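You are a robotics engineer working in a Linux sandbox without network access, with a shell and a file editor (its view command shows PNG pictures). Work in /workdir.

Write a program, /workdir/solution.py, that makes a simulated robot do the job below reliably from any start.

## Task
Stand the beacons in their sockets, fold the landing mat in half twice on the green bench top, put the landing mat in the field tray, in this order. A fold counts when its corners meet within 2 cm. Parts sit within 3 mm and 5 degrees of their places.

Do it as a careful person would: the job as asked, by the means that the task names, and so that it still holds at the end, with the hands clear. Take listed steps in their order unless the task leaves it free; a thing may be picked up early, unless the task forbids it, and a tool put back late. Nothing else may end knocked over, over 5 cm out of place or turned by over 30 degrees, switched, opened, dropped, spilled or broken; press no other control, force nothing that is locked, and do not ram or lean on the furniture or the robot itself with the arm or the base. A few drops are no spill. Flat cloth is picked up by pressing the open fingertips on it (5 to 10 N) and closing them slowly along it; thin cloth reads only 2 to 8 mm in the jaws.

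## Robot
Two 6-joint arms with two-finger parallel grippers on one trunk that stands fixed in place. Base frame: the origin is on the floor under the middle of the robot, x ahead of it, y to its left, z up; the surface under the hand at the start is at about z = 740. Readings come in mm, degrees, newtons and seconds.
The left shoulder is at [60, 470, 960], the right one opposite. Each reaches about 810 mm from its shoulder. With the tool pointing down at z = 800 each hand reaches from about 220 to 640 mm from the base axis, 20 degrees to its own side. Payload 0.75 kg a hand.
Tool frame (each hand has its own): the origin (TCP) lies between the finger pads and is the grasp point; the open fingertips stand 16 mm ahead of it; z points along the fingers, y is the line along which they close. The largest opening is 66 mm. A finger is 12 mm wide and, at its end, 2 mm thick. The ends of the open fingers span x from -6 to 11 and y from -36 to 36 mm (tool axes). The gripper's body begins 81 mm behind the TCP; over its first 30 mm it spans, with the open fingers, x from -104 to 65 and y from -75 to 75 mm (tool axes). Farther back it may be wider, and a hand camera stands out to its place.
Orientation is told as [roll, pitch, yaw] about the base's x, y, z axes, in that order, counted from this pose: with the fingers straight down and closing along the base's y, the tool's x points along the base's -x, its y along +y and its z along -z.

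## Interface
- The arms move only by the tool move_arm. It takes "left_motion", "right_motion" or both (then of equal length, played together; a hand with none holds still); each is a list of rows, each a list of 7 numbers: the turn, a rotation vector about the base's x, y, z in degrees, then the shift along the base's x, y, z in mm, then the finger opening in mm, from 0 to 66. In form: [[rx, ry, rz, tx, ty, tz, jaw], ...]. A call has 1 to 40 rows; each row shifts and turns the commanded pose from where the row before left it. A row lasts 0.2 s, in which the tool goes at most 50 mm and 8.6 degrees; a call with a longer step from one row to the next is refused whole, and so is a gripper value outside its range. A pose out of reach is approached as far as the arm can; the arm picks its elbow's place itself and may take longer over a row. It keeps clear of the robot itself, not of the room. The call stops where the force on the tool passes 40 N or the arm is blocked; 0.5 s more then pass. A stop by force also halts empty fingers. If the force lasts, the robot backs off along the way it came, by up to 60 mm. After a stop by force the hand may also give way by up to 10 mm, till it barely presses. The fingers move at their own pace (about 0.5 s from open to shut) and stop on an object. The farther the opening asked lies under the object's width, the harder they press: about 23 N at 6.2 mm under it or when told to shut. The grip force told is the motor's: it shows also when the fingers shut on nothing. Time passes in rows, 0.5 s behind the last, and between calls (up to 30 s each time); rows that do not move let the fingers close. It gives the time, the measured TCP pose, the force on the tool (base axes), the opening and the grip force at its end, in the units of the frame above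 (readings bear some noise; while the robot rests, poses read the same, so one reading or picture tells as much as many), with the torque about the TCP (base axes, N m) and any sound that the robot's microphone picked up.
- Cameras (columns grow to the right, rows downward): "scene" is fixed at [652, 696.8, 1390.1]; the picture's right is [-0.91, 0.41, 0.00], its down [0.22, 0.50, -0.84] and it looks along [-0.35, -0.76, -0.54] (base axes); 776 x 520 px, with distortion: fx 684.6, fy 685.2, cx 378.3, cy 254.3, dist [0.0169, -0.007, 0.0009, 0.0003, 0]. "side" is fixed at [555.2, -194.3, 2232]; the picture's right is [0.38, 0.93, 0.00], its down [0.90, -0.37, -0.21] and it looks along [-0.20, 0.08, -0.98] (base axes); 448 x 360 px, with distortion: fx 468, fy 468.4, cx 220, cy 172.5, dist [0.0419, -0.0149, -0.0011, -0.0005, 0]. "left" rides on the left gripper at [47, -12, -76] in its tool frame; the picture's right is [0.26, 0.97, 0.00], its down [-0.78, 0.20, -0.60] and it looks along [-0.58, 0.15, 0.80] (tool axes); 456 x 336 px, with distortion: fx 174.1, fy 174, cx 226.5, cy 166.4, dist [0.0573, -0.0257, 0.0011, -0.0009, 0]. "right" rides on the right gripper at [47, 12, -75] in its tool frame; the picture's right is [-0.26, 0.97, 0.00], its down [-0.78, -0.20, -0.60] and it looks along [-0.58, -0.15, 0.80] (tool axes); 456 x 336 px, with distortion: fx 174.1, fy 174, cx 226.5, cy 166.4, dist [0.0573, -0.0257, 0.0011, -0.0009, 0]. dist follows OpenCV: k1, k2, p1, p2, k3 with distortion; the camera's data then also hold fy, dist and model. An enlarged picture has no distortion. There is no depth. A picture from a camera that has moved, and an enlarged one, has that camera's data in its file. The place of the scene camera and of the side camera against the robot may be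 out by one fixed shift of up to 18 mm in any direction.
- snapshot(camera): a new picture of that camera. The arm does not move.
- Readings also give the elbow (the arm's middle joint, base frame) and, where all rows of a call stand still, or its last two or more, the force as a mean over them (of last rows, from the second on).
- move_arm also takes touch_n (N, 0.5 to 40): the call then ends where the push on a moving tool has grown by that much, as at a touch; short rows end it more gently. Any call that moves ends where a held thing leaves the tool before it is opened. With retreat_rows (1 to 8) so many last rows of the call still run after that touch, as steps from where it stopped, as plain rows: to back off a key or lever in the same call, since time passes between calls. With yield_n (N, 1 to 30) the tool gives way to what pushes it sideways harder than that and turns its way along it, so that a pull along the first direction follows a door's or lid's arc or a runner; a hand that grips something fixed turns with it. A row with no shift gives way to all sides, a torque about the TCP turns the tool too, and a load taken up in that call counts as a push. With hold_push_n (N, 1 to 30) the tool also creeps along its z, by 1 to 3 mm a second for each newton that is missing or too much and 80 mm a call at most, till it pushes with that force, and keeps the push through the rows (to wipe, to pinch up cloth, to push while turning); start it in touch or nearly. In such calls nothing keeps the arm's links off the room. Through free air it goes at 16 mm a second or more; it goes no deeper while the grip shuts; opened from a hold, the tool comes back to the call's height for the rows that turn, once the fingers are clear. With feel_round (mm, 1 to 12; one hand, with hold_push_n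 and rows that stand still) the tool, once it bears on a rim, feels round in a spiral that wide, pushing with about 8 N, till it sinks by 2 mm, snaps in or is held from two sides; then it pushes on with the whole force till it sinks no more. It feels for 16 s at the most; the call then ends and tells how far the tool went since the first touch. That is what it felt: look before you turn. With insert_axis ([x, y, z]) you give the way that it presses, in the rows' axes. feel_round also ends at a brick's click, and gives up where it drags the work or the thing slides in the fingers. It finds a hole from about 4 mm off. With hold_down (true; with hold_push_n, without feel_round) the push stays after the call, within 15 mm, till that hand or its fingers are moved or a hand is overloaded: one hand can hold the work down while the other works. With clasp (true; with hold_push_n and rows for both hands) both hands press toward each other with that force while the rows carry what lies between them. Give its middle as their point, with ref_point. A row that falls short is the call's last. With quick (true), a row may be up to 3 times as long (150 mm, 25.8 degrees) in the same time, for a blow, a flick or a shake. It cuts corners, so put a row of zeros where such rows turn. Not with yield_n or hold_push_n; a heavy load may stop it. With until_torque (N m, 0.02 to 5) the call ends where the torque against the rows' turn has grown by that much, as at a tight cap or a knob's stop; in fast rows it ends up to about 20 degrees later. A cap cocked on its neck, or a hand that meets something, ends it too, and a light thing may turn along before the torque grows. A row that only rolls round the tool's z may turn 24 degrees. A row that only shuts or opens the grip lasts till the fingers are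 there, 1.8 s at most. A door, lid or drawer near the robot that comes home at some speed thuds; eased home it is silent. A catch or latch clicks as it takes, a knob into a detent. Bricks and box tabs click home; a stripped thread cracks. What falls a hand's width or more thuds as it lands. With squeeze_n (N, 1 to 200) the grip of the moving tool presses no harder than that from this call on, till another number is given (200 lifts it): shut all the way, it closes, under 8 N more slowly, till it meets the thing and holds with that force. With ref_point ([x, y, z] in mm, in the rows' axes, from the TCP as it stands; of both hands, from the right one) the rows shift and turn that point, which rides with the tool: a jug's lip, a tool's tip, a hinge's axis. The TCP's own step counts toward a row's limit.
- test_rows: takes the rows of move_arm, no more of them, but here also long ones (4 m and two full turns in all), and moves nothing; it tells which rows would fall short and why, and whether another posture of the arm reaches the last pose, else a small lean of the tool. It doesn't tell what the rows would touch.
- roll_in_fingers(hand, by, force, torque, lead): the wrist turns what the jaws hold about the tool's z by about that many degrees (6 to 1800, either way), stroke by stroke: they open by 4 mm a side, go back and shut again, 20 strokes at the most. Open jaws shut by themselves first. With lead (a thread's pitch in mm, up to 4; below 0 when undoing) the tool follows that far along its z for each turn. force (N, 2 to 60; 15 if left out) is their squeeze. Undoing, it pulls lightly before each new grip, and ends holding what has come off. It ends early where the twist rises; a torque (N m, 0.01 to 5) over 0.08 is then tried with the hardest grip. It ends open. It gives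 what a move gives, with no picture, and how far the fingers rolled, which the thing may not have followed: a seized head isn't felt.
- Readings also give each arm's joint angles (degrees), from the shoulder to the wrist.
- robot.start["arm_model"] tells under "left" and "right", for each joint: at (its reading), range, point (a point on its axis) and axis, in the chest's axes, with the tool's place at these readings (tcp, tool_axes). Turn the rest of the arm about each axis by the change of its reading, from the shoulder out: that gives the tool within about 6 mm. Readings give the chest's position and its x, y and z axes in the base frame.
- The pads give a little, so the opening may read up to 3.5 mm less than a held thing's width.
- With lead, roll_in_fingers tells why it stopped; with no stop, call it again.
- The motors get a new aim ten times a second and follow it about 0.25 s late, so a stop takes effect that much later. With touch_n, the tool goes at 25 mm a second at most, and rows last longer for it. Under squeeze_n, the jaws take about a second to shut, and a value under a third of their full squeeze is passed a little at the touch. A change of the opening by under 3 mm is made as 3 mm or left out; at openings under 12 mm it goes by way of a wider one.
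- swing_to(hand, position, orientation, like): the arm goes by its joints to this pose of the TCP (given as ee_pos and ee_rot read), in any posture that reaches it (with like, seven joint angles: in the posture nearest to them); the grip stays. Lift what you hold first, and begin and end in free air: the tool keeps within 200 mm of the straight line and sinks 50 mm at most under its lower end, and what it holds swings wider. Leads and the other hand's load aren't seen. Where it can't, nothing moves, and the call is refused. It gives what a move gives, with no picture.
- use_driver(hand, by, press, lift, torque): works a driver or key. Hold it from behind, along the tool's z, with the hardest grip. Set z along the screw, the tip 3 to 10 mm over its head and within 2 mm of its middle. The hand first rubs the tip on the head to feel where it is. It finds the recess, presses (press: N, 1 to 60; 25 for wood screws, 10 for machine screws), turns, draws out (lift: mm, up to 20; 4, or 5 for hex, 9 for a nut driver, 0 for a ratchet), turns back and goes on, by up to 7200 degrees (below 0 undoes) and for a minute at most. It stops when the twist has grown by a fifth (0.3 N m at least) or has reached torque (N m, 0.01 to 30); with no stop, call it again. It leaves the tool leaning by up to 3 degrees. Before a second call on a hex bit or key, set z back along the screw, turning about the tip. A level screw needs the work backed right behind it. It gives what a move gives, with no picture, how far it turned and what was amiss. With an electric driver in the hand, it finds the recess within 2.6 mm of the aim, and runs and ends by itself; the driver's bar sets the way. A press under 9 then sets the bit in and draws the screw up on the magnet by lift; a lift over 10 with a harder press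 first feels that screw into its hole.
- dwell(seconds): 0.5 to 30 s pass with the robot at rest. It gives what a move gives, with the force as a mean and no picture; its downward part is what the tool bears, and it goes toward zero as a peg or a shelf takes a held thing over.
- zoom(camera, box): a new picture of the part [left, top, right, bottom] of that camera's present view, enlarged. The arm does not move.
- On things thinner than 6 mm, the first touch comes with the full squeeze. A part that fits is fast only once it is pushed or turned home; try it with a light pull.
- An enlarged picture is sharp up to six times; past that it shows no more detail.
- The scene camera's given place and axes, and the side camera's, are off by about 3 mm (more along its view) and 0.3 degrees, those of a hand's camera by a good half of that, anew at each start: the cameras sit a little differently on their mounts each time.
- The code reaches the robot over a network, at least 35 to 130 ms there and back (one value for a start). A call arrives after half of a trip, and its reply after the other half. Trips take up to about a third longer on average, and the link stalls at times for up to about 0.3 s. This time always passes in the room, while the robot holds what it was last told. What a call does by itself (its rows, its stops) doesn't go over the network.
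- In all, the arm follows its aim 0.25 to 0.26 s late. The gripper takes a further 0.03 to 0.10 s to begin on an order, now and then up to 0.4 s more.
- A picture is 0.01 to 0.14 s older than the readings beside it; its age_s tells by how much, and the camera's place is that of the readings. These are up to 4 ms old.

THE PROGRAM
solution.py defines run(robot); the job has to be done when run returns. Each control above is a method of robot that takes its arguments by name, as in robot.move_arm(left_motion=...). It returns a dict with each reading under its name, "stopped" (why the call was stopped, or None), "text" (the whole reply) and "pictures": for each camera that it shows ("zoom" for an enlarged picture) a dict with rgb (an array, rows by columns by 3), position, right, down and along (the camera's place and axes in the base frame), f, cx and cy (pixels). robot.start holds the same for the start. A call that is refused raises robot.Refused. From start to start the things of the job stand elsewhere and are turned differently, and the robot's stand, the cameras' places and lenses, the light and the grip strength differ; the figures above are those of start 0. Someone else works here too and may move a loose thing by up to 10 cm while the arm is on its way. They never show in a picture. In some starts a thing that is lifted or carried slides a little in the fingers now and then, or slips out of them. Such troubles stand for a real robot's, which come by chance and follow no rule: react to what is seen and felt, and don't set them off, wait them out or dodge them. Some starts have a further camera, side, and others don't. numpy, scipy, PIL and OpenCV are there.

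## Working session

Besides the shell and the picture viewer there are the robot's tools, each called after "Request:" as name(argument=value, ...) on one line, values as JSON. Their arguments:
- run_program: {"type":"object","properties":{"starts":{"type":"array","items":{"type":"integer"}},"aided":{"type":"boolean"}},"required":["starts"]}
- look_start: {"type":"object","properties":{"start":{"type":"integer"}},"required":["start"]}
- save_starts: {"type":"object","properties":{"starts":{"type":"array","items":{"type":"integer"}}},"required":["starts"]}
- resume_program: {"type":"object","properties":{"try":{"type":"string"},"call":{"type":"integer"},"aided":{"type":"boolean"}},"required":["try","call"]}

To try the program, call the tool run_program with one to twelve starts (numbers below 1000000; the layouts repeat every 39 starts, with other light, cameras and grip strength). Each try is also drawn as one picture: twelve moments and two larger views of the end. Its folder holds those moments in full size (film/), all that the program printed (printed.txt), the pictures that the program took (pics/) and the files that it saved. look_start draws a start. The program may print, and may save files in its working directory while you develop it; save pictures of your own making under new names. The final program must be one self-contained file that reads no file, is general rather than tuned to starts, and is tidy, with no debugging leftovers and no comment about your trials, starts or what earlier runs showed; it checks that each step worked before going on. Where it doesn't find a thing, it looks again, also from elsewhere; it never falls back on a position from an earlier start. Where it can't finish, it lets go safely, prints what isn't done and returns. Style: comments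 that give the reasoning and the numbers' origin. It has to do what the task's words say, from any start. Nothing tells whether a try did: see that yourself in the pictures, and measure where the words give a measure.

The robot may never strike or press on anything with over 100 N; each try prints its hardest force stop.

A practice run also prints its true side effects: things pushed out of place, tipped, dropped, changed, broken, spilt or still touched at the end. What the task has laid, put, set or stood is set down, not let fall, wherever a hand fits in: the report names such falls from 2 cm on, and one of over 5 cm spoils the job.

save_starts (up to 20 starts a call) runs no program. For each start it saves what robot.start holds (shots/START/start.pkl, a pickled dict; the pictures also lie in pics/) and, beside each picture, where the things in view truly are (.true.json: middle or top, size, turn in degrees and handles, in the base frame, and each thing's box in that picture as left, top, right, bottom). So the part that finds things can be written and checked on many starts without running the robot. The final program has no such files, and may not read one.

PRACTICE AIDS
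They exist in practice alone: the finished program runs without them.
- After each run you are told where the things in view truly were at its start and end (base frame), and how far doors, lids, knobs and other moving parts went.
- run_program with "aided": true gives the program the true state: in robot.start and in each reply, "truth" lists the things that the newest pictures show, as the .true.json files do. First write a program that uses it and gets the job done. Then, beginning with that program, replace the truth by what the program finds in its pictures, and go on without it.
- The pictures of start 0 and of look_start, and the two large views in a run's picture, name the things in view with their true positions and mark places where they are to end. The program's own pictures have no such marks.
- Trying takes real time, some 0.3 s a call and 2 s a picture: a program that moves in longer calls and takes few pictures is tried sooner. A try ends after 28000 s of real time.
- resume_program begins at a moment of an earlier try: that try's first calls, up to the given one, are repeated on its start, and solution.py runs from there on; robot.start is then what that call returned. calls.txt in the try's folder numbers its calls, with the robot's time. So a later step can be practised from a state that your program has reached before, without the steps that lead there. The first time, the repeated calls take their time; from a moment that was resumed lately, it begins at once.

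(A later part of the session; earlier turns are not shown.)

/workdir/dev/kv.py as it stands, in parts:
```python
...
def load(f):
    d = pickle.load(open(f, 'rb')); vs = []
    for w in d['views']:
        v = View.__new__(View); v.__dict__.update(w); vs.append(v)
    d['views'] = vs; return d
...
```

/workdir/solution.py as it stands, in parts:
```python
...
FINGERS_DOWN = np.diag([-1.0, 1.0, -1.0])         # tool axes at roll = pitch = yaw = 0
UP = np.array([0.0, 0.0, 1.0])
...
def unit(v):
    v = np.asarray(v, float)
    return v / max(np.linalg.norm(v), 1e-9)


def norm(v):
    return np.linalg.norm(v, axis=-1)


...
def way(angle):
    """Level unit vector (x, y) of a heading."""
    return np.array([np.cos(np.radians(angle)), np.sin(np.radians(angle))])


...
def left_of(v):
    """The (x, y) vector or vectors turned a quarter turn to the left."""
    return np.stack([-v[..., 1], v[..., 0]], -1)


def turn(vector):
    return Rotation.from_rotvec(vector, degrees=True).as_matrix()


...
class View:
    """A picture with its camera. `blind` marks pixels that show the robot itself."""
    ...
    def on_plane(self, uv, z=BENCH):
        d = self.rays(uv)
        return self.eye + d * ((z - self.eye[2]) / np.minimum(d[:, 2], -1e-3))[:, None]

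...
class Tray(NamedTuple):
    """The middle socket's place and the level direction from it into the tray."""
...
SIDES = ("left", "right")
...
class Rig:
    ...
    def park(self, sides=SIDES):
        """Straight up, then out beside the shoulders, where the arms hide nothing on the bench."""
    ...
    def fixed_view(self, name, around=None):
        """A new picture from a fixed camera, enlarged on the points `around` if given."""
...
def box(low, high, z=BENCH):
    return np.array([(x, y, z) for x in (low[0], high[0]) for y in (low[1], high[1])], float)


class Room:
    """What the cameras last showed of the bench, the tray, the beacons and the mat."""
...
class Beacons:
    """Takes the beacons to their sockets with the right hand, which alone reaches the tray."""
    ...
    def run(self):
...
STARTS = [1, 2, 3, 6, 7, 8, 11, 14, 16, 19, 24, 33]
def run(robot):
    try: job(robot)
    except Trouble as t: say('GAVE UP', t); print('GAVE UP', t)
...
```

```bash
cd /workdir && cat > dev/mock.py <<'EOF'
"""Dry run of the cloth code on an ideal robot with drawn pictures: catches typos only."""
import sys, os, pickle, numpy as np
os.makedirs('/tmp/mock', exist_ok=True); os.chdir('/tmp/mock'); os.system('rm -f *')
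exec(open('/workdir/solution.py').read())
st = pickle.load(open('/workdir/shots/1/start.pkl', 'rb'))
SH = dict(flat=[(301, 219), (331, -110), (660, -80), (630, 250)], strip=[(315, 268), (315, -66), (480, -66), (480, 268)], drag=[(315, 55), (315, -100), (480, -100), (480, 55)], packet=[(320, 55), (320, -90), (480, -90), (480, 55)])
class Fake:
    class Refused(Exception): pass
    def __init__(s):
        s.start = dict(st); s.r = {k: v for k, v in st.items() if k != 'pictures'}; s.shape = 'flat'; s.start['truth'] = s.truth(); s.tq = 0
        s.cam = {}
        for h in SIDES:
            p, R = s.pose(h); c = st['pictures'][h]
            s.cam[h] = R.T @ (np.array(c['position']) - p), np.array([c[k] for k in ('right', 'down', 'along')]) @ R
    def truth(s): return [dict(name='landing mat', own_corners=[[*p, 740] for p in (SH[s.shape] if s.shape != 'packet' else [(480, 55)] * 4)], top_z=750, lies_open=.5)]
    def pose(s, h): return np.array(s.r[h + '_ee_pos'], float), Rotation.from_euler('xyz', s.r[h + '_ee_rot'], degrees=True).as_matrix() @ FINGERS_DOWN
    def move_arm(s, left_motion=None, right_motion=None, **o):
        assert left_motion is None or right_motion is None or len(left_motion) == len(right_motion)
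        for h, rows in zip(SIDES, (left_motion, right_motion)):
            if rows is None: continue
            assert 1 <= len(rows) <= 40; p, R = s.pose(h)
            for r in rows:
                assert norm(r[:3]) <= 8.6 and norm(r[3:6]) <= 50 and 0 <= r[6] <= 66, r
                p = p + r[3:6]; R = turn(r[:3]) @ R
            if 'hold_push_n' in o: p[2] = 740 - 16 * R[2, 2]
            w = np.array(rows[0][:3]); s.r[h + '_torque'] = list(-0.4 * unit(w) * (R[:, 2] @ np.cross(unit(w), UP) < 0))
            s.r[h + '_ee_pos'] = list(p); s.r[h + '_ee_rot'] = list(Rotation.from_matrix(R @ FINGERS_DOWN).as_euler('xyz', degrees=True))
            s.r[h + '_opening'] = max(rows[-1][6], 1.7); s.r[h + '_finger_force'] = 16; n = len(rows)
        s.r['clock'] += 0.2 * n + 0.5
        if left_motion and right_motion and s.r['left_opening'] < 2:
            if s.shape == 'flat' and s.r['left_ee_pos'][2] > 1000: s.shape = 'strip'
            if s.shape == 'strip' and s.r['left_ee_pos'][1] < -140: s.shape = 'drag'
        if s.shape == 'drag' and s.r['left_opening'] > 5: s.shape = 'packet'
        return dict(s.r, stopped=None, text='')
    def dwell(s, seconds): return dict(s.r, stopped=None, text='')
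    def draw(s, c):
        v = View(c); w, h = v.size; u, t = np.meshgrid(np.arange(w * 1.), np.arange(h * 1.)); P = v.on_plane(np.c_[u.ravel(), t.ravel()])[:, :2]
        q = np.array(SH[s.shape], float); d = np.min([(P - a) @ left_of(unit(b - a)) for a, b in zip(q, np.roll(q, -1, 0))], 0)
        im = np.where((d > 8)[:, None], [230, 105, 50], np.where((d > 0)[:, None], [60, 60, 62], [90, 125, 108]))
        return dict(c, rgb=im.reshape(h, w, 3).astype(np.uint8))
    def snapshot(s, camera):
        c = dict(st['pictures'][camera])
        if camera in SIDES:
            p, R = s.pose(camera); c['position'] = p + R @ s.cam[camera][0]; c['right'], c['down'], c['along'] = s.cam[camera][1] @ R.T
        return dict(pictures={camera: s.draw(c)}, truth=s.truth())
    def zoom(s, camera, box):
        c = dict(st['pictures'][camera]); k = c['rgb'].shape[1] / (box[2] - box[0]); c.update(f=c['f'] * k, fy=c['f'] * k, cx=(c['cx'] - box[0]) * k, cy=(c['cy'] - box[1]) * k, dist=[0] * 5)
        return dict(pictures={'zoom': s.draw(c)}, truth=s.truth())
def survey(self): self.rig.park(); self.rig.fixed_view(self.main); self.tray = Tray(np.array([273., -445]), way(0))
Room.survey = survey; Room.look_at_tray = lambda self: None; Beacons.run = lambda self: None; Beacons.check = lambda self: None
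if 'STARTS' in globals():
    for n in map(int, sys.argv[1:] or [0]):
        which = lambda robot: STARTS[n]; run(Fake())
else: run(Fake())
EOF
ls shots/1/start.pkl && python3 dev/mock.py 0 5 10 3 && grep -vE "^ [0-9]+ t=|TRUE|fit d" /tmp/mock/log.txt | cut -c1-200 | head -52
```

```text
shots/1/start.pkl
VAR slow axis axis
mat [[659, -78], [628, 249], [302, 217], [333, -109]] area 0.84 True
frame [0, 0] [1, -2]
BEACONS done 3.3000000000000003
mat [[659, -78], [628, 249], [302, 217], [333, -109]] area 0.84 True
  corner d4 [302, 218] was [302, 217]
  corner d6 [333, -110] was [333, -109]
  edge d8 off -0.8
  edge d10 off -1.6
  LEVEL left z 0.4 off -1.0 [(2.8, 0), (2.1, 0), (1.4, 0), (0.7, 0), (0.0, -40)]
  LEVEL right z -0.3 off -1.0 [(2.8, 0), (2.1, 0), (1.4, 0), (0.7, 0), (0.0, -40)]
PINCH [('left', 1.7, 16, 13, [321, 207, 760]), ('right', 1.7, 16, 13, [348, -95, 760])]
HANG [[316, 267, 0], [315, -67, 0], [480, -67, 0], [481, 267, 0]] tips [[625, 265, 365], [625, -66, 365]] far 333 open 0.5
LAID [[316, 267, 0], [315, -67, 0], [480, -67, 0], [481, 267, 0]] tips [[240, 266, 145], [240, -65, 145]] far 333 open 0.5
  corner d11 [479, 266] was [480, 268]
AIM left True [479, 266] nearest true [2, 1]
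  corner d12 [477, -66] was [480, -68]
AIM right True [477, -66] nearest true [3, -1]
  corner d13 [479, 267] was [479, 266]
AIM left True [479, 267] nearest true [2, 0]
  corner d14 [478, -65] was [477, -66]
AIM right True [478, -65] nearest true [2, -2]
BEFORE [[316, 267, 0], [315, -67, 0], [480, -67, 0], [481, 267, 0]] tips [[482, 251, 7], [481, -49, 7]] far 333 open 0.5
  aim [[479, 267], [478, -65]] insets [16, 16]
  swept to [[-32, 0, 45], [-32, 0, 45]]
mat [[480, -64], [480, 266], [316, 266], [316, -64]] area 0.42 True
F1c [[316, 267, 0], [315, -67, 0], [480, -67, 0], [481, 267, 0]] tips [[235, 625, 294], [235, -625, 294]] far 333 open 0.5
F1c [[316, 267, 0], [315, -67, 0], [480, -67, 0], [481, 267, 0]] tips [[235, 625, 294], [235, -625, 294]] far 333 open 0.5
FOLD1 err [-165, 0, 0] [-165, 0, 0] rel tips [[-166, 16, -7], [-166, -18, -7]] open 0.5
F2 holds [[330, -64], [458, -64]] 30 gap 29 spare [34, 27] stand 42
  corner d17 [315, -64] was [316, -64]
  corner d19 [478, -66] was [480, -64]
  edge d21 off -2.0
  edge d23 off 0.0
  LEVEL left z 0.2 off -1.4 [(3.7, 0), (3.1, 0), (2.5, 0), (1.9, 0), (1.3, 0), (0.7, 0), (0.1, 0), (-0.5, -40), (-0.5, 0)]
  LEVEL right z -0.1 off -1.8 [(5.3, 0), (4.6, 0), (3.9, 0), (3.2, 0), (2.5, 0), (1.8, 0), (1.1, 0), (0.4, 0), (-0.3, -40)]
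PINCH [('left', 1.7, 16, 14, [329, -48, 760]), ('right', 1.7, 16, -22, [456, -47, 760])]
HELD2 [[316, 267, 0], [315, -67, 0], [480, -67, 0], [481, 267, 0]] tips [[329, -48, 20], [456, -47, 20]] far 333 open 0.5
DRAGGED [[315, 54, 0], [315, -101, 0], [480, -101, 0], [480, 54, 0]] tips [[329, -165, 180], [456, -165, 180]] far 154 open 0.5
  corner d24 [317, 54] was [314, 75]
AIM left True [317, 54] nearest true [-2, 0]
  corner d25 [480, 52] was [478, 75]
AIM right True [480, 52] nearest true [0, 2]
  corner d26 [317, 54] was [317, 54]
AIM left True [317, 54] nearest true [-2, 0]
  corner d27 [480, 53] was [480, 52]
AIM right True [480, 53] nearest true [0, 1]
BEFORE [[315, 54, 0], [315, -101, 0], [480, -101, 0], [480, 54, 0]] tips [[331, 64, 10], [458, 63, 10]] far 154 open 0.5
  aim [[317, 54], [480, 53]] insets [14, 22]
  swept to [[-27, 0, 48], [1, -35, 42]]
mat [[478, -90], [479, 54], [322, 54], [322, -90]] area 0.18 True
F2 [[480, 54, 0], [480, 54, 0], [480, 54, 0], [480, 54, 0]] tips [[235, 625, 294], [235, -625, 294]] far 0 open 0.5
```

Request:
run_program(starts=[1,2,3,6,7,8,11,14,16,19,24,33], aided=true)

```text
start 1: the program ran to its end; ended at 374 s after 383 calls; force stops 1, the hardest at 40 N; side effects: none; picture: runs/023_start1/film.png
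truly, at the start (base frame, mm): landing beacon middle [468.0, -121.0, 769.0], turned 71.0 degrees; landing beacon middle [392.0, -150.0, 769.0], turned -169.0 degrees; landing beacon middle [476.0, -273.0, 769.0], turned -33.0 degrees; landing mat middle [494.0, 86.0, 746.0], its own corners [[301.0, 219.0, 740.0], [343.0, -115.0, 753.0], [621.0, 99.0, 741.0], [659.0, 259.0, 740.0]], 81% lying open; green bench top top [548.0, -120.0, 740.0], turned -90.0 degrees; field tray top [426.0, -445.0, 744.0], turned -90.0 degrees; field tray middle [399.0, -445.0, 754.0], turned -90.0 degrees
truly, at the end (base frame, mm): landing beacon middle [293.0, -381.0, 773.0], turned 88.0 degrees; landing beacon middle [292.0, -452.0, 773.0], turned -169.0 degrees; landing beacon middle [293.0, -524.0, 773.0], turned -30.0 degrees; landing mat middle [446.0, -461.0, 752.0], its own corners [[460.0, -398.0, 744.0], [485.0, -406.0, 753.0], [491.0, -395.0, 750.0], [484.0, -409.0, 744.0]], 16% lying open; green bench top top [548.0, -120.0, 740.0], turned -90.0 degrees; field tray top [446.0, -451.0, 744.0], turned -90.0 degrees; field tray middle [419.0, -452.0, 754.0], turned -90.0 degrees
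Trying again: the beacon is no longer where it stood

start 2: the program ran to its end; ended at 118 s after 127 calls; force stops 0; side effects: landing mat is still touched; picture: runs/023_start2/film.png
truly, at the start (base frame, mm): landing beacon middle [331.0, -243.0, 769.0], turned 90.0 degrees; landing beacon middle [415.0, -256.0, 769.0], turned 14.0 degrees; landing beacon middle [470.0, -159.0, 769.0], turned 15.0 degrees; landing mat middle [445.0, 72.0, 746.0], its own corners [[263.0, 219.0, 740.0], [279.0, -117.0, 753.0], [573.0, 75.0, 741.0], [623.0, 231.0, 740.0]], 80% lying open; green bench top top [548.0, -120.0, 740.0], turned -90.0 degrees; field tray top [426.0, -445.0, 744.0], turned -90.0 degrees; field tray middle [399.0, -445.0, 754.0], turned -90.0 degrees
truly, at the end (base frame, mm): landing beacon middle [274.0, -518.0, 773.0], turned 90.0 degrees; landing beacon middle [273.0, -446.0, 773.0], turned 14.0 degrees; landing beacon middle [274.0, -373.0, 773.0], turned 15.0 degrees; landing mat middle [549.0, -25.0, 897.0], its own corners [[528.0, 41.0, 830.0], [545.0, -64.0, 1125.0], [627.0, 15.0, 821.0], [541.0, 82.0, 741.0]], 20% lying open; green bench top top [548.0, -120.0, 740.0], turned -90.0 degrees; field tray top [426.0, -445.0, 744.0], turned -90.0 degrees; two-way radio middle [763.0, 400.0, 832.0], turned -94.0 degrees
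GAVE UP the mat slipped out of the fingers

start 3: the program ran to its end; ended at 280 s after 266 calls; force stops 0; side effects: none; picture: runs/023_start3/film.png
truly, at the start (base frame, mm): landing beacon middle [329.0, -92.0, 770.0], turned -7.0 degrees; landing beacon middle [402.0, -257.0, 769.0], turned 87.0 degrees; landing beacon middle [287.0, -202.0, 769.0], turned 90.0 degrees; landing mat middle [461.0, 110.0, 746.0], its own corners [[249.0, 216.0, 740.0], [343.0, -113.0, 740.0], [581.0, 135.0, 741.0], [598.0, 306.0, 740.0]], 84% lying open; green bench top top [548.0, -120.0, 740.0], turned -90.0 degrees; field tray top [426.0, -445.0, 744.0], turned -90.0 degrees; field tray middle [399.0, -445.0, 754.0], turned -90.0 degrees
truly, at the end (base frame, mm): landing beacon middle [272.0, -364.0, 773.0], turned -1.0 degrees; landing beacon middle [270.0, -507.0, 773.0], turned 86.0 degrees; landing beacon middle [271.0, -435.0, 773.0], turned 89.0 degrees; landing mat middle [434.0, -472.0, 753.0], its own corners [[478.0, -442.0, 745.0], [493.0, -457.0, 769.0], [460.0, -398.0, 787.0], [476.0, -469.0, 744.0]], 17% lying open; green bench top top [548.0, -120.0, 740.0], turned -90.0 degrees; field tray top [424.0, -438.0, 744.0], turned -91.0 degrees; field tray middle [397.0, -438.0, 754.0], turned -91.0 degrees

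start 6: the program ran to its end; ended at 262 s after 259 calls; force stops 0; side effects: none; picture: runs/023_start6/film.png
truly, at the start (base frame, mm): landing beacon middle [551.0, -129.0, 769.0], turned 43.0 degrees; landing beacon middle [634.0, -231.0, 769.0], turned -40.0 degrees; landing beacon middle [537.0, -257.0, 769.0], turned 158.0 degrees; landing mat middle [409.0, 155.0, 746.0], its own corners [[208.0, 274.0, 740.0], [273.0, -57.0, 751.0], [534.0, 176.0, 741.0], [562.0, 339.0, 740.0]], 82% lying open; green bench top top [548.0, -120.0, 740.0], turned -90.0 degrees; field tray top [426.0, -445.0, 744.0], turned -90.0 degrees; field tray middle [399.0, -445.0, 754.0], turned -90.0 degrees
truly, at the end (base frame, mm): landing beacon middle [272.0, -384.0, 773.0], turned 45.0 degrees; landing beacon middle [273.0, -456.0, 773.0], turned -54.0 degrees; landing beacon middle [275.0, -529.0, 773.0], turned 162.0 degrees; landing mat middle [378.0, -17.0, 750.0], its own corners [[460.0, 1.0, 750.0], [410.0, 64.0, 755.0], [415.0, 32.0, 758.0], [392.0, 17.0, 740.0]], 17% lying open; green bench top top [548.0, -120.0, 740.0], turned -90.0 degrees; field tray top [426.0, -452.0, 744.0], turned -89.0 degrees; field tray middle [399.0, -453.0, 754.0], turned -89.0 degrees
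GAVE UP fold 2

start 7: the program ran to its end; ended at 209 s after 210 calls; force stops 0; side effects: none; picture: runs/023_start7/film.png
truly, at the start (base frame, mm): landing beacon middle [272.0, -239.0, 769.0], turned 27.0 degrees; landing beacon middle [366.0, -99.0, 769.0], turned -70.0 degrees; landing beacon middle [423.0, -178.0, 769.0], turned 81.0 degrees; landing mat middle [480.0, 147.0, 746.0], its own corners [[300.0, 297.0, 740.0], [312.0, -40.0, 753.0], [608.0, 149.0, 741.0], [660.0, 304.0, 740.0]], 81% lying open; green bench top top [548.0, -120.0, 740.0], turned -90.0 degrees; field tray top [426.0, -445.0, 744.0], turned -90.0 degrees; field tray middle [399.0, -445.0, 754.0], turned -90.0 degrees
truly, at the end (base frame, mm): landing beacon middle [273.0, -515.0, 773.0], turned 85.0 degrees; landing beacon middle [273.0, -372.0, 773.0], turned -74.0 degrees; landing beacon middle [273.0, -444.0, 773.0], turned 80.0 degrees; landing mat middle [387.0, 24.0, 748.0], its own corners [[437.0, 25.0, 742.0], [444.0, 130.0, 757.0], [454.0, 118.0, 748.0], [431.0, 31.0, 740.0]], 24% lying open; green bench top top [548.0, -120.0, 740.0], turned -90.0 degrees; field tray top [426.0, -444.0, 744.0], turned -90.0 degrees; field tray middle [399.0, -444.0, 754.0], turned -90.0 degrees
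GAVE UP fold 2

start 8: the program ran to its end; ended at 154 s after 157 calls; force stops 0; side effects: landing mat is still touched; picture: runs/023_start8/film.png
truly, at the start (base frame, mm): landing beacon middle [452.0, -133.0, 769.0], turned 43.0 degrees; landing beacon middle [564.0, -270.0, 769.0], turned -85.0 degrees; landing beacon middle [298.0, -267.0, 769.0], turned 37.0 degrees; landing mat middle [443.0, 89.0, 746.0], its own corners [[257.0, 231.0, 740.0], [283.0, -105.0, 752.0], [570.0, 95.0, 741.0], [616.0, 253.0, 740.0]], 82% lying open; green bench top top [548.0, -120.0, 740.0], turned -90.0 degrees; field tray top [426.0, -445.0, 744.0], turned -90.0 degrees; field tray middle [399.0, -445.0, 754.0], turned -90.0 degrees
truly, at the end (base frame, mm): landing beacon middle [274.0, -372.0, 773.0], turned 44.0 degrees; landing beacon middle [274.0, -444.0, 773.0], turned -84.0 degrees; landing beacon middle [273.0, -517.0, 773.0], turned 38.0 degrees; landing mat middle [534.0, -52.0, 913.0], its own corners [[449.0, -24.0, 853.0], [542.0, -69.0, 1123.0], [644.0, -91.0, 828.0], [538.0, 64.0, 742.0]], 19% lying open; green bench top top [548.0, -120.0, 740.0], turned -90.0 degrees; field tray top [426.0, -445.0, 744.0], turned -90.0 degrees; two-way radio middle [763.0, 400.0, 832.0], turned -94.0 degrees
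Trying again: the beacon is not in the fingers
GAVE UP the mat slipped out of the fingers

start 11: the program ran to its end; ended at 202 s after 223 calls; force stops 3, the hardest at 59 N; side effects: none; picture: runs/023_start11/film.png
truly, at the start (base frame, mm): landing beacon middle [335.0, -239.0, 769.0], turned 69.0 degrees; landing beacon middle [434.0, -226.0, 769.0], turned 67.0 degrees; landing beacon middle [502.0, -154.0, 769.0], turned 67.0 degrees; landing mat middle [448.0, 129.0, 746.0], its own corners [[281.0, 293.0, 740.0], [266.0, -44.0, 751.0], [574.0, 120.0, 741.0], [640.0, 271.0, 740.0]], 82% lying open; green bench top top [548.0, -120.0, 740.0], turned -90.0 degrees; field tray top [426.0, -445.0, 744.0], turned -90.0 degrees; field tray middle [399.0, -445.0, 754.0], turned -90.0 degrees
truly, at the end (base frame, mm): landing beacon middle [273.0, -517.0, 773.0], turned 71.0 degrees; landing beacon middle [274.0, -445.0, 773.0], turned 68.0 degrees; landing beacon middle [273.0, -372.0, 773.0], turned 67.0 degrees; landing mat middle [408.0, -24.0, 752.0], its own corners [[482.0, 34.0, 751.0], [442.0, 67.0, 761.0], [438.0, -42.0, 752.0], [453.0, 40.0, 741.0]], 21% lying open; green bench top top [548.0, -120.0, 740.0], turned -90.0 degrees; field tray top [426.0, -445.0, 744.0], turned -90.0 degrees; field tray middle [399.0, -445.0, 754.0], turned -90.0 degrees
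GAVE UP fold 2

start 14: the program ran to its end; ended at 253 s after 258 calls; force stops 0; side effects: none; picture: runs/023_start14/film.png
truly, at the start (base frame, mm): landing beacon middle [407.0, -307.0, 769.0], turned -122.0 degrees; landing beacon middle [339.0, -234.0, 769.0], turned -28.0 degrees; landing beacon middle [316.0, -157.0, 769.0], turned 126.0 degrees; landing mat middle [469.0, 65.0, 746.0], its own corners [[307.0, 235.0, 740.0], [281.0, -102.0, 751.0], [596.0, 51.0, 741.0], [665.0, 204.0, 740.0]], 82% lying open; green bench top top [548.0, -170.0, 740.0], turned -90.0 degrees; field tray top [426.0, -495.0, 744.0], turned -90.0 degrees; field tray middle [399.0, -495.0, 754.0], turned -90.0 degrees
truly, at the end (base frame, mm): landing beacon middle [274.0, -568.0, 773.0], turned -150.0 degrees; landing beacon middle [274.0, -495.0, 773.0], turned -14.0 degrees; landing beacon middle [274.0, -423.0, 773.0], turned 126.0 degrees; landing mat middle [429.0, -521.0, 751.0], its own corners [[464.0, -488.0, 745.0], [490.0, -457.0, 756.0], [485.0, -490.0, 757.0], [485.0, -499.0, 744.0]], 17% lying open; green bench top top [548.0, -170.0, 740.0], turned -90.0 degrees; field tray middle [399.0, -495.0, 754.0], turned -90.0 degrees
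Trying again: the beacon is no longer where it stood

start 16: the program ran to its end; ended at 224 s after 236 calls; force stops 0; side effects: none; picture: runs/023_start16/film.png
truly, at the start (base frame, mm): landing beacon middle [328.0, -244.0, 769.0], turned -168.0 degrees; landing beacon middle [367.0, -95.0, 769.0], turned 20.0 degrees; landing beacon middle [492.0, -114.0, 769.0], turned 45.0 degrees; landing mat middle [456.0, 183.0, 746.0], its own corners [[251.0, 296.0, 740.0], [327.0, -33.0, 752.0], [581.0, 209.0, 741.0], [603.0, 371.0, 740.0]], 82% lying open; green bench top top [548.0, -120.0, 740.0], turned -90.0 degrees; field tray top [426.0, -445.0, 744.0], turned -90.0 degrees; field tray middle [399.0, -445.0, 754.0], turned -90.0 degrees
truly, at the end (base frame, mm): landing beacon middle [276.0, -519.0, 773.0], turned -172.0 degrees; landing beacon middle [274.0, -446.0, 773.0], turned 23.0 degrees; landing beacon middle [275.0, -374.0, 773.0], turned 45.0 degrees; landing mat middle [398.0, -9.0, 746.0], its own corners [[426.0, 12.0, 741.0], [488.0, 83.0, 745.0], [480.0, 56.0, 740.0], [427.0, 15.0, 740.0]], 25% lying open; green bench top top [548.0, -120.0, 740.0], turned -90.0 degrees; field tray top [428.0, -446.0, 744.0], turned -90.0 degrees; field tray middle [401.0, -446.0, 754.0], turned -90.0 degrees
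GAVE UP fold 2

start 19: the program ran to its end; ended at 213 s after 218 calls; force stops 0; side effects: none; picture: runs/023_start19/film.png
truly, at the start (base frame, mm): landing beacon middle [316.0, -177.0, 769.0], turned -125.0 degrees; landing beacon middle [485.0, -252.0, 769.0], turned 173.0 degrees; landing beacon middle [488.0, -166.0, 769.0], turned -165.0 degrees; landing mat middle [478.0, 93.0, 746.0], its own corners [[282.0, 221.0, 740.0], [333.0, -113.0, 753.0], [604.0, 109.0, 741.0], [638.0, 269.0, 740.0]], 81% lying open; green bench top top [548.0, -120.0, 740.0], turned -90.0 degrees; field tray top [426.0, -445.0, 744.0], turned -90.0 degrees; field tray middle [399.0, -445.0, 754.0], turned -90.0 degrees
truly, at the end (base frame, mm): landing beacon middle [272.0, -519.0, 773.0], turned -124.0 degrees; landing beacon middle [272.0, -446.0, 773.0], turned 164.0 degrees; landing beacon middle [272.0, -375.0, 773.0], turned -165.0 degrees; landing mat middle [403.0, -32.0, 755.0], its own corners [[463.0, 28.0, 740.0], [434.0, 27.0, 750.0], [307.0, -63.0, 740.0], [449.0, 18.0, 740.0]], 16% lying open; green bench top top [548.0, -120.0, 740.0], turned -90.0 degrees; field tray top [425.0, -446.0, 744.0], turned -90.0 degrees; field tray middle [398.0, -446.0, 754.0], turned -90.0 degrees
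GAVE UP fold 2

start 24: the program ran to its end; ended at 212 s after 211 calls; force stops 1, the hardest at 40 N; side effects: none; picture: runs/023_start24/film.png
truly, at the start (base frame, mm): landing beacon middle [364.0, -251.0, 769.0], turned 166.0 degrees; landing beacon middle [421.0, -139.0, 769.0], turned 14.0 degrees; landing beacon middle [504.0, -220.0, 769.0], turned 31.0 degrees; landing mat middle [472.0, 88.0, 746.0], its own corners [[341.0, 282.0, 740.0], [258.0, -44.0, 752.0], [594.0, 55.0, 741.0], [688.0, 189.0, 740.0]], 81% lying open; green bench top top [548.0, -120.0, 740.0], turned -90.0 degrees; field tray top [426.0, -445.0, 744.0], turned -90.0 degrees; field tray middle [399.0, -445.0, 754.0], turned -90.0 degrees
truly, at the end (base frame, mm): landing beacon middle [274.0, -517.0, 773.0], turned 166.0 degrees; landing beacon middle [274.0, -372.0, 773.0], turned 14.0 degrees; landing beacon middle [274.0, -444.0, 773.0], turned 31.0 degrees; landing mat middle [381.0, -13.0, 753.0], its own corners [[465.0, -7.0, 750.0], [413.0, -4.0, 745.0], [287.0, -58.0, 754.0], [444.0, -3.0, 740.0]], 17% lying open; green bench top top [548.0, -120.0, 740.0], turned -90.0 degrees; field tray top [426.0, -445.0, 744.0], turned -90.0 degrees; field tray middle [399.0, -445.0, 754.0], turned -90.0 degrees
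GAVE UP fold 2

start 33: the program ran to its end; ended at 299 s after 285 calls; force stops 2, the hardest at 74 N; side effects: none; picture: runs/023_start33/film.png
truly, at the start (base frame, mm): landing beacon middle [564.0, -150.0, 769.0], turned -107.0 degrees; landing beacon middle [364.0, -136.0, 769.0], turned 24.0 degrees; landing beacon middle [494.0, -253.0, 769.0], turned 145.0 degrees; landing mat middle [409.0, 142.0, 746.0], its own corners [[268.0, 329.0, 740.0], [203.0, -2.0, 751.0], [533.0, 114.0, 741.0], [620.0, 254.0, 740.0]], 81% lying open; green bench top top [548.0, -120.0, 740.0], turned -90.0 degrees; field tray top [426.0, -445.0, 744.0], turned -90.0 degrees; field tray middle [399.0, -445.0, 754.0], turned -90.0 degrees
truly, at the end (base frame, mm): landing beacon middle [273.0, -375.0, 773.0], turned -105.0 degrees; landing beacon middle [274.0, -449.0, 773.0], turned 24.0 degrees; landing beacon middle [274.0, -519.0, 773.0], turned 146.0 degrees; landing mat middle [431.0, -466.0, 752.0], its own corners [[460.0, -443.0, 749.0], [477.0, -398.0, 747.0], [444.0, -444.0, 787.0], [491.0, -452.0, 744.0]], 15% lying open; green bench top top [548.0, -120.0, 740.0], turned -90.0 degrees; field tray top [426.0, -446.0, 744.0], turned -89.0 degrees; field tray middle [399.0, -447.0, 754.0], turned -89.0 degrees
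```

```bash
cd /workdir; for s in 1 2 3 6 7 8; do echo "== $s"; grep -E "^(VAR|PINCH|HANG|LAID|BEFORE|FOLD|HELD2|DRAGGED|F2 rel|PRESSED|END|GAVE|  LEVEL)" runs/023_start$s/log.txt | sed 's/, /,/g' | cut -c1-190; done
```

```text
== 1
VAR slow axis axis
  LEVEL left z 0.7 off -0.5 [(2.5,15),(1.9,28),(1.4,3),(0.7,-29)]
  LEVEL right z -2.8 off 0.3 [(2.7,18),(2.0,11),(1.6,15),(1.1,-20)]
PINCH [('left',1.5,20.7,13,[317,208,761]),('right',1.8,21.1,12,[354,-97,759])]
HANG [[635,271,376],[639,-78,364],[681,-48,73],[633,274,78]] tips [[629,261,377],[628,-61,381]] far 325 open 0.1
LAID [[246,279,146],[244,-87,142],[477,-81,0],[470,273,0]] tips [[240,269,145],[242,-69,141]] far 353 open 0.64
BEFORE [[448,258,5],[480,-93,2],[475,-83,0],[449,271,3]] tips [[450,254,5],[467,-65,6]] far 354 open 0.41
FOLD1 err [-5,-16,0] [11,-10,5] rel tips [[-6,-1,-4],[9,-32,-1]] open 0.42
  LEVEL left z 3.7 off -3.8 [(3.6,-2),(2.9,-1),(2.5,-3),(2.0,-3),(1.3,2),(0.5,-47),(0.3,-46),(0.2,-44),(0.1,-45)]
  LEVEL right z -3.4 off 3.4 [(5.9,5),(5.3,16),(4.6,8),(3.8,9),(3.5,9),(2.7,25),(2.1,10),(1.3,27),(1.0,-28)]
PINCH [('left',1.8,21.2,19,[347,-68,757]),('right',1.8,20.7,-19,[464,-66,761])]
HELD2 [[439,226,3],[464,-78,28],[466,-68,21],[449,240,6]] tips [[347,-68,17],[464,-66,21]] far 308 open 0.36
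DRAGGED [[441,56,3],[470,-170,195],[472,-156,187],[450,65,2]] tips [[355,-169,176],[472,-154,188]] far 288 open 0.27
BEFORE [[449,43,0],[459,30,10],[448,47,3],[449,47,0]] tips [[365,44,9],[442,46,-1]] far 3 open 0.18
F2 rel tips [[21,-16,22],[11,-3,11]]
FOLD2 [[-4,-3,1],[8,-5,23],[0,7,10],[-4,0,0]] at [453,36] spread 27 flat 15 open 0.18
PRESSED [[-5,-4,1],[8,-3,8],[1,11,7],[-5,-3,0]] at [454,39] spread 17 flat 16 open 0.18
  LEVEL right z 1.4 off 1.2 [(5.8,14),(4.9,12),(4.5,10),(3.8,8),(3.0,6),(2.6,-22)]
PINCH [('right',2.1,21.1,3,[409,-80,758])]
END [[-20,4,4],[4,-5,12],[11,7,10],[4,-7,4]] at [477,-406] spread 32 flat 31 open 0.16
== 2
VAR fast fore axis
  LEVEL left z 3.0 off -0.1 [(2.8,24),(2.1,11),(1.6,16),(1.0,-24),(1.0,-24)]
  LEVEL right z 1.3 off 0.7 [(2.7,4),(1.9,23),(1.6,19),(1.0,-4),(0.4,-25)]
PINCH [('left',1.7,18.4,13,[285,208,760]),('right',1.4,18.8,14,[297,-97,755])]
GAVE UP the mat slipped out of the fingers
== 3
VAR wiggle back axis
  LEVEL left z 3.1 off 0.3 [(3.0,9),(2.2,20),(1.5,6),(0.9,-29)]
  LEVEL right z 8.3 off 1.2 [(2.8,9),(2.0,2),(1.4,-13),(1.1,-21)]
PINCH [('left',1.6,19.5,15,[284,222,760]),('right',1.6,20.2,15,[359,-88,760])]
HANG [[629,271,358],[626,-76,361],[659,-61,62],[619,272,66]] tips [[626,261,367],[623,-61,362]] far 335 open 0.08
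LAID [[242,280,144],[239,-77,143],[489,-78,0],[482,275,0]] tips [[241,266,143],[244,-68,143]] far 353 open 0.69
BEFORE [[476,271,11],[483,-80,3],[486,-76,0],[463,279,0]] tips [[476,261,11],[483,-67,3]] far 355 open 0.43
FOLD1 err [8,-6,2] [-5,1,14] rel tips [[-26,14,-9],[-1,-6,11]] open 0.43
  LEVEL left z 6.0 off -5.3 [(2.9,-1),(2.2,-3),(1.7,-3),(1.6,-10),(0.8,-2),(0.5,-12),(-0.7,-60)]
  LEVEL right z 5.6 off -5.3 [(8.2,36),(7.8,0),(7.1,-12),(6.7,-1),(6.4,21),(5.7,-17),(5.4,17)]
PINCH [('left',1.8,19.8,20,[359,-66,755]),('right',1.6,20.4,-28,[461,-64,756])]
HELD2 [[436,252,2],[477,-76,35],[476,-75,21],[429,257,0]] tips [[359,-66,15],[461,-64,16]] far 336 open 0.39
DRAGGED [[443,48,6],[483,-150,209],[485,-163,202],[431,48,1]] tips [[365,-174,204],[470,-155,191]] far 296 open 0.26
BEFORE [[449,36,1],[474,16,21],[389,8,12],[435,33,0]] tips [[358,91,10],[447,44,11]] far 53 open 0.19
F2 rel tips [[-4,-37,12],[-56,-29,16]]
FOLD2 [[19,11,0],[13,-15,23],[-39,-7,27],[6,11,0]] at [430,22] spread 66 flat 60 open 0.19
PRESSED [[19,11,0],[12,-11,22],[-38,-9,24],[7,8,0]] at [428,25] spread 65 flat 60 open 0.19
  LEVEL right z -3.1 off 1.8 [(5.3,6),(4.9,7),(4.0,7),(3.8,3),(2.8,-8),(2.5,-33)]
PINCH [('right',2.2,20.5,2,[386,-55,760])]
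END [[2,-1,5],[16,-17,28],[-17,45,47],[0,-28,4]] at [474,-449] spread 86 flat 74 open 0.17
== 6
VAR slow wide axis
  LEVEL left z 4.3 off -0.2 [(2.7,22),(2.2,4),(1.4,11),(1.1,-22)]
  LEVEL right z 4.0 off -0.5 [(2.8,9),(2.3,11),(1.6,12),(1.1,-30)]
PINCH [('left',0.0,24.3,15,[290,293,759]),('right',1.6,18.7,14,[301,13,759])]
  LEVEL left z 1.3 off -0.4 [(2.9,0),(2.4,5),(1.5,5),(1.2,-22)]
PINCH [('left',1.9,21.4,19,[303,291,759])]
HANG [[629,273,377],[633,-73,363],[652,-28,78],[666,268,110]] tips [[629,257,373],[625,-57,373]] far 297 open 0.1
LAID [[244,283,156],[241,-85,143],[446,-56,0],[412,292,0]] tips [[242,267,148],[240,-66,142]] far 348 open 0.54
BEFORE [[463,264,16],[416,-56,8],[438,-56,0],[396,294,0]] tips [[458,249,7],[416,-37,8]] far 351 open 0.36
FOLD1 err [76,-29,10] [-17,-2,2] rel tips [[12,16,3],[5,-22,-6]] open 0.37
  LEVEL left z 5.8 off -2.8 [(3.9,-8),(3.1,13),(3.0,-9),(2.5,-7),(1.4,-5),(1.4,-9),(0.0,-53)]
  LEVEL right z 2.8 off 2.8 [(5.1,12),(4.7,18),(3.9,10),(3.2,27),(2.6,0),(2.4,-28),(2.4,-1)]
PINCH [('left',1.9,18.3,21,[355,-42,757]),('right',2.2,19.1,-20,[425,-31,755])]
HELD2 [[454,242,4],[418,-33,41],[438,-35,24],[385,264,0]] tips [[355,-42,17],[425,-31,15]] far 303 open 0.31
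DRAGGED [[436,19,1],[424,-156,215],[443,-158,198],[374,27,0]] tips [[365,-171,202],[430,-154,190]] far 279 open 0.2
BEFORE [[450,3,10],[387,31,36],[407,25,17],[382,17,0]] tips [[332,58,9],[396,33,10]] far 31 open 0.16
F2 rel tips [[5,31,5],[10,-1,8]]
FOLD2 [[41,-28,10],[-9,36,15],[-4,4,18],[-27,-12,0]] at [410,29] spread 81 flat 80 open 0.17
GAVE UP fold 2
== 7
VAR fast axis fore
  LEVEL left z 3.1 off -3.6 [(2.7,30),(1.9,-1),(1.5,4),(0.9,-47),(0.7,-34)]
  LEVEL right z 4.1 off 1.6 [(2.9,5),(2.1,13),(1.3,9),(0.7,1),(0.5,-34)]
PINCH [('left',1.6,20.1,12,[319,286,760]),('right',1.6,19.1,15,[331,-20,757])]
HANG [[631,270,376],[633,-70,383],[673,-62,82],[622,249,60]] tips [[633,261,371],[629,-56,387]] far 315 open 0.09
LAID [[246,281,155],[242,-84,142],[470,-80,3],[470,271,0]] tips [[241,269,150],[242,-68,141]] far 350 open 0.63
BEFORE [[434,246,12],[454,-69,10],[459,-79,2],[450,270,0]] tips [[444,252,6],[456,-56,7]] far 348 open 0.42
FOLD1 err [0,-19,10] [-15,5,7] rel tips [[5,1,4],[-12,-18,0]] open 0.43
  LEVEL left z -0.5 off -2.5 [(4.1,-10),(3.3,4),(3.0,-9),(2.3,-2),(1.8,-9),(0.4,-24),(0.4,-51),(0.3,-51)]
  LEVEL right z -0.1 off 2.3 [(5.4,20),(4.5,18),(3.9,14),(3.3,18),(2.6,8),(2.2,12),(1.5,-9),(1.4,-34)]
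PINCH [('left',2.0,21.3,21,[338,-57,756]),('right',1.9,20.1,-20,[441,-51,758])]
HELD2 [[441,227,11],[451,-70,28],[457,-52,23],[444,243,0]] tips [[338,-57,16],[441,-51,18]] far 295 open 0.37
DRAGGED [[430,13,11],[455,-169,206],[460,-155,197],[431,26,0]] tips [[347,-170,200],[446,-153,191]] far 269 open 0.24
BEFORE [[435,13,2],[450,61,19],[455,78,14],[429,24,0]] tips [[338,87,11],[441,85,14]] far 60 open 0.21
F2 rel tips [[2,45,3],[12,33,-6]]
FOLD2 [[-5,-51,2],[3,54,17],[13,42,8],[-11,-45,0]] at [441,76] spread 107 flat 106 open 0.24
GAVE UP fold 2
== 8
VAR wiggle fore fore
  LEVEL left z 2.0 off -0.2 [(2.8,26),(2.1,17),(1.6,10),(1.0,-12),(0.3,-35)]
  LEVEL right z -0.3 off -0.4 [(2.2,5),(1.7,7),(1.2,-7),(0.8,-35),(0.8,-24)]
PINCH [('left',1.5,19.3,13,[279,231,760]),('right',1.7,22.2,14,[300,-78,758])]
GAVE UP the mat slipped out of the fingers
```

```bash
cd /workdir && for s in 11 14 16 19 24 33; do echo "== $s"; grep -E "^(VAR|PINCH|HANG|LAID|BEFORE|FOLD|HELD2|DRAGGED|F2 rel|PRESSED|END|GAVE)" runs/023_start$s/log.txt | sed 's/, /,/g' | cut -c1-150; done
```

```text
== 11
VAR slow back fore
PINCH [('left',1.7,19.8,16,[302,279,758]),('right',1.5,19.4,16,[287,-26,759])]
HANG [[628,268,382],[629,-69,372],[679,-61,69],[639,274,65]] tips [[631,259,378],[629,-58,382]] far 337 open 0.12
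LAID [[237,271,150],[241,-83,140],[492,-79,0],[482,274,0]] tips [[240,265,141],[241,-68,137]] far 353 open 0.71
BEFORE [[476,266,20],[485,-71,3],[486,-78,0],[468,278,0]] tips [[475,260,10],[488,-57,5]] far 356 open 0.48
FOLD1 err [0,-4,16] [-6,7,8] rel tips [[-29,16,6],[-4,-9,3]] open 0.46
PINCH [('left',2.1,19.5,17,[369,-63,758]),('right',1.7,19.4,-20,[475,-41,756])]
HELD2 [[442,248,14],[478,-51,15],[484,-66,0],[435,249,0]] tips [[369,-63,18],[475,-41,16]] far 318 open 0.41
DRAGGED [[479,38,11],[487,-167,186],[488,-196,174],[455,47,0]] tips [[373,-168,195],[484,-155,188]] far 300 open 0.29
BEFORE [[483,33,11],[469,-8,70],[439,-44,22],[454,39,0]] tips [[351,-7,74],[463,1,77]] far 87 open 0.2
F2 rel tips [[-20,66,-56],[-25,-43,-65]]
FOLD2 [[28,9,11],[-12,42,21],[-16,-67,12],[-1,15,1]] at [455,24] spread 109 flat 109 open 0.21
GAVE UP fold 2
== 14
VAR fast wide fore
PINCH [('left',1.6,17.7,14,[322,221,760]),('right',1.6,18.1,14,[295,-87,759])]
HANG [[626,267,376],[634,-69,375],[675,-64,70],[614,264,60]] tips [[628,261,377],[629,-59,380]] far 333 open 0.13
LAID [[240,276,146],[242,-85,137],[503,-78,0],[497,266,0]] tips [[242,267,145],[241,-70,138]] far 344 open 0.73
BEFORE [[453,257,10],[474,-76,6],[495,-81,0],[475,268,0]] tips [[456,249,7],[472,-61,7]] far 349 open 0.44
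FOLD1 err [-7,-5,13] [-19,1,9] rel tips [[12,15,6],[4,-20,2]] open 0.44
PINCH [('left',1.6,17.7,19,[349,-68,755]),('right',1.9,17.5,-27,[467,-63,761])]
HELD2 [[476,231,14],[474,-63,34],[482,-77,31],[482,236,0]] tips [[349,-68,15],[467,-63,21]] far 314 open 0.39
DRAGGED [[464,36,9],[476,-158,198],[487,-170,195],[465,38,0]] tips [[354,-176,203],[470,-157,185]] far 286 open 0.27
BEFORE [[461,33,1],[439,23,15],[433,11,7],[464,30,0]] tips [[351,74,12],[434,31,5]] far 37 open 0.18
F2 rel tips [[23,33,1],[19,2,17]]
FOLD2 [[2,-8,2],[-2,25,6],[-6,-6,22],[5,-12,0]] at [459,38] spread 38 flat 38 open 0.19
PRESSED [[2,-9,1],[-1,27,11],[-8,-6,11],[6,-13,0]] at [458,38] spread 41 flat 40 open 0.2
PINCH [('right',2.2,17.9,3,[396,-64,755])]
END [[-17,-5,5],[9,27,16],[4,-7,17],[4,-16,4]] at [474,-487] spread 44 flat 42 open 0.17
== 16
VAR wiggle axis back
PINCH [('left',0.0,25.4,17,[272,281,760]),('right',1.8,19.7,15,[339,-6,760])]
PINCH [('left',1.8,20.6,13,[278,289,759])]
HANG [[626,263,373],[615,-82,373],[649,-40,57],[616,303,96]] tips [[628,260,372],[625,-60,372]] far 346 open 0.11
LAID [[245,272,150],[247,-81,162],[471,-74,0],[456,283,0]] tips [[244,266,146],[242,-69,141]] far 357 open 0.64
BEFORE [[442,262,11],[450,-60,25],[458,-75,0],[445,283,2]] tips [[442,264,6],[455,-50,7]] far 358 open 0.45
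FOLD1 err [2,-14,12] [17,8,22] rel tips [[7,4,6],[16,-18,15]] open 0.45
PINCH [('left',1.9,19.7,19,[340,-57,757]),('right',1.9,19.6,-19,[457,-49,759])]
HELD2 [[449,237,10],[482,-48,29],[456,-53,19],[446,249,0]] tips [[340,-57,17],[457,-49,19]] far 302 open 0.4
DRAGGED [[422,29,0],[488,-153,200],[463,-159,191],[415,38,0]] tips [[347,-175,204],[463,-154,191]] far 278 open 0.26
BEFORE [[418,37,3],[476,93,25],[470,82,2],[411,38,0]] tips [[358,98,11],[458,96,16]] far 73 open 0.24
F2 rel tips [[26,-19,-11],[18,-46,-16]]
FOLD2 [[-29,-30,1],[33,42,5],[25,15,0],[-28,-27,0]] at [451,36] spread 95 flat 94 open 0.25
GAVE UP fold 2
== 19
VAR slow fore back
PINCH [('left',1.6,22.6,17,[301,215,759]),('right',1.8,23.1,16,[348,-84,760])]
HANG [[631,270,373],[634,-75,376],[672,-77,77],[614,255,66]] tips [[628,258,376],[628,-57,382]] far 336 open 0.09
LAID [[238,271,146],[240,-80,139],[493,-79,0],[473,271,0]] tips [[242,263,146],[241,-64,139]] far 350 open 0.69
BEFORE [[451,265,11],[474,-84,5],[493,-85,0],[452,270,0]] tips [[450,254,11],[472,-68,5]] far 357 open 0.44
FOLD1 err [0,-6,1] [-15,6,8] rel tips [[1,11,-10],[7,-11,3]] open 0.45
PINCH [('left',1.8,23.2,16,[348,-76,765]),('right',1.8,23.1,-24,[466,-63,757])]
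HELD2 [[459,226,0],[473,-63,23],[465,-88,5],[454,236,2]] tips [[348,-76,25],[466,-63,17]] far 323 open 0.38
DRAGGED [[445,45,0],[479,-158,188],[355,-238,84],[436,52,15]] tips [[350,-170,198],[472,-155,184]] far 309 open 0.25
BEFORE [[458,46,0],[422,56,19],[309,-49,0],[440,50,0]] tips [[366,43,20],[413,58,11]] far 164 open 0.15
F2 rel tips [[17,-25,-1],[-109,-115,-11]]
FOLD2 [[50,26,0],[21,25,10],[-106,-66,0],[36,16,0]] at [410,8] spread 181 flat 181 open 0.16
GAVE UP fold 2
== 24
VAR fast back back
PINCH [('left',1.6,19.9,14,[356,262,759]),('right',1.8,19.9,14,[283,-37,760])]
HANG [[630,274,381],[632,-77,377],[672,-74,83],[624,252,67]] tips [[630,260,379],[628,-57,381]] far 329 open 0.07
LAID [[237,275,146],[242,-85,142],[486,-81,6],[483,265,0]] tips [[241,267,143],[242,-69,141]] far 346 open 0.7
BEFORE [[475,261,16],[478,-82,7],[482,-82,0],[468,269,0]] tips [[474,251,9],[476,-64,7]] far 351 open 0.43
FOLD1 err [0,-3,10] [-11,2,11] rel tips [[-28,17,1],[-3,-14,4]] open 0.44
PINCH [('left',1.8,20.0,17,[362,-63,756]),('right',1.8,20.3,-20,[447,-48,760])]
HELD2 [[457,237,9],[451,-72,29],[481,-67,0],[456,238,0]] tips [[362,-63,16],[447,-48,20]] far 305 open 0.37
DRAGGED [[467,22,10],[459,-180,195],[385,-249,60],[455,34,7]] tips [[368,-174,205],[454,-155,191]] far 296 open 0.24
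BEFORE [[473,5,11],[430,18,9],[299,-47,19],[458,21,0]] tips [[362,80,13],[435,39,14]] far 174 open 0.18
F2 rel tips [[-22,-46,-9],[-148,-100,0]]
FOLD2 [[63,11,10],[11,14,5],[-115,-40,14],[42,15,0]] at [402,-21] spread 185 flat 185 open 0.17
GAVE UP fold 2
== 33
VAR wiggle wide back
PINCH [('left',0.0,18.2,16,[318,310,761]),('right',1.7,22.9,14,[276,19,757])]
PINCH [('left',1.9,23.3,16,[331,309,760])]
HANG [[627,281,387],[625,-76,379],[657,-34,88],[641,296,126]] tips [[630,259,379],[626,-57,385]] far 332 open 0.09
LAID [[240,279,153],[241,-87,150],[455,-73,0],[435,271,0]] tips [[243,266,142],[241,-68,141]] far 344 open 0.58
BEFORE [[402,272,19],[423,-73,18],[442,-73,0],[417,280,9]] tips [[402,257,7],[422,-53,9]] far 353 open 0.39
FOLD1 err [-29,-11,1] [-28,-1,3] rel tips [[-14,14,0],[-8,-21,-6]] open 0.39
PINCH [('left',1.9,22.8,19,[360,-56,758]),('right',1.9,23.0,-20,[423,-49,759])]
HELD2 [[384,236,10],[434,-37,28],[427,-76,1],[417,245,8]] tips [[360,-56,18],[423,-49,19]] far 321 open 0.33
DRAGGED [[397,24,8],[441,-142,203],[408,-223,179],[424,30,3]] tips [[370,-169,201],[430,-151,193]] far 308 open 0.23
BEFORE [[401,12,9],[414,44,19],[355,6,37],[429,14,3]] tips [[345,72,13],[399,42,11]] far 81 open 0.16
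F2 rel tips [[-19,-45,4],[-61,-57,8]]
FOLD2 [[11,5,15],[-1,1,15],[-44,-11,19],[33,5,16]] at [382,-4] spread 79 flat 79 open 0.16
PRESSED [[11,5,15],[0,1,15],[-44,-10,20],[33,5,16]] at [382,-4] spread 79 flat 78 open 0.16
PINCH [('right',2.2,22.7,2,[346,-71,759])]
END [[-8,-9,9],[9,36,7],[-24,-10,47],[23,-18,5]] at [472,-440] spread 69 flat 57 open 0.15
```

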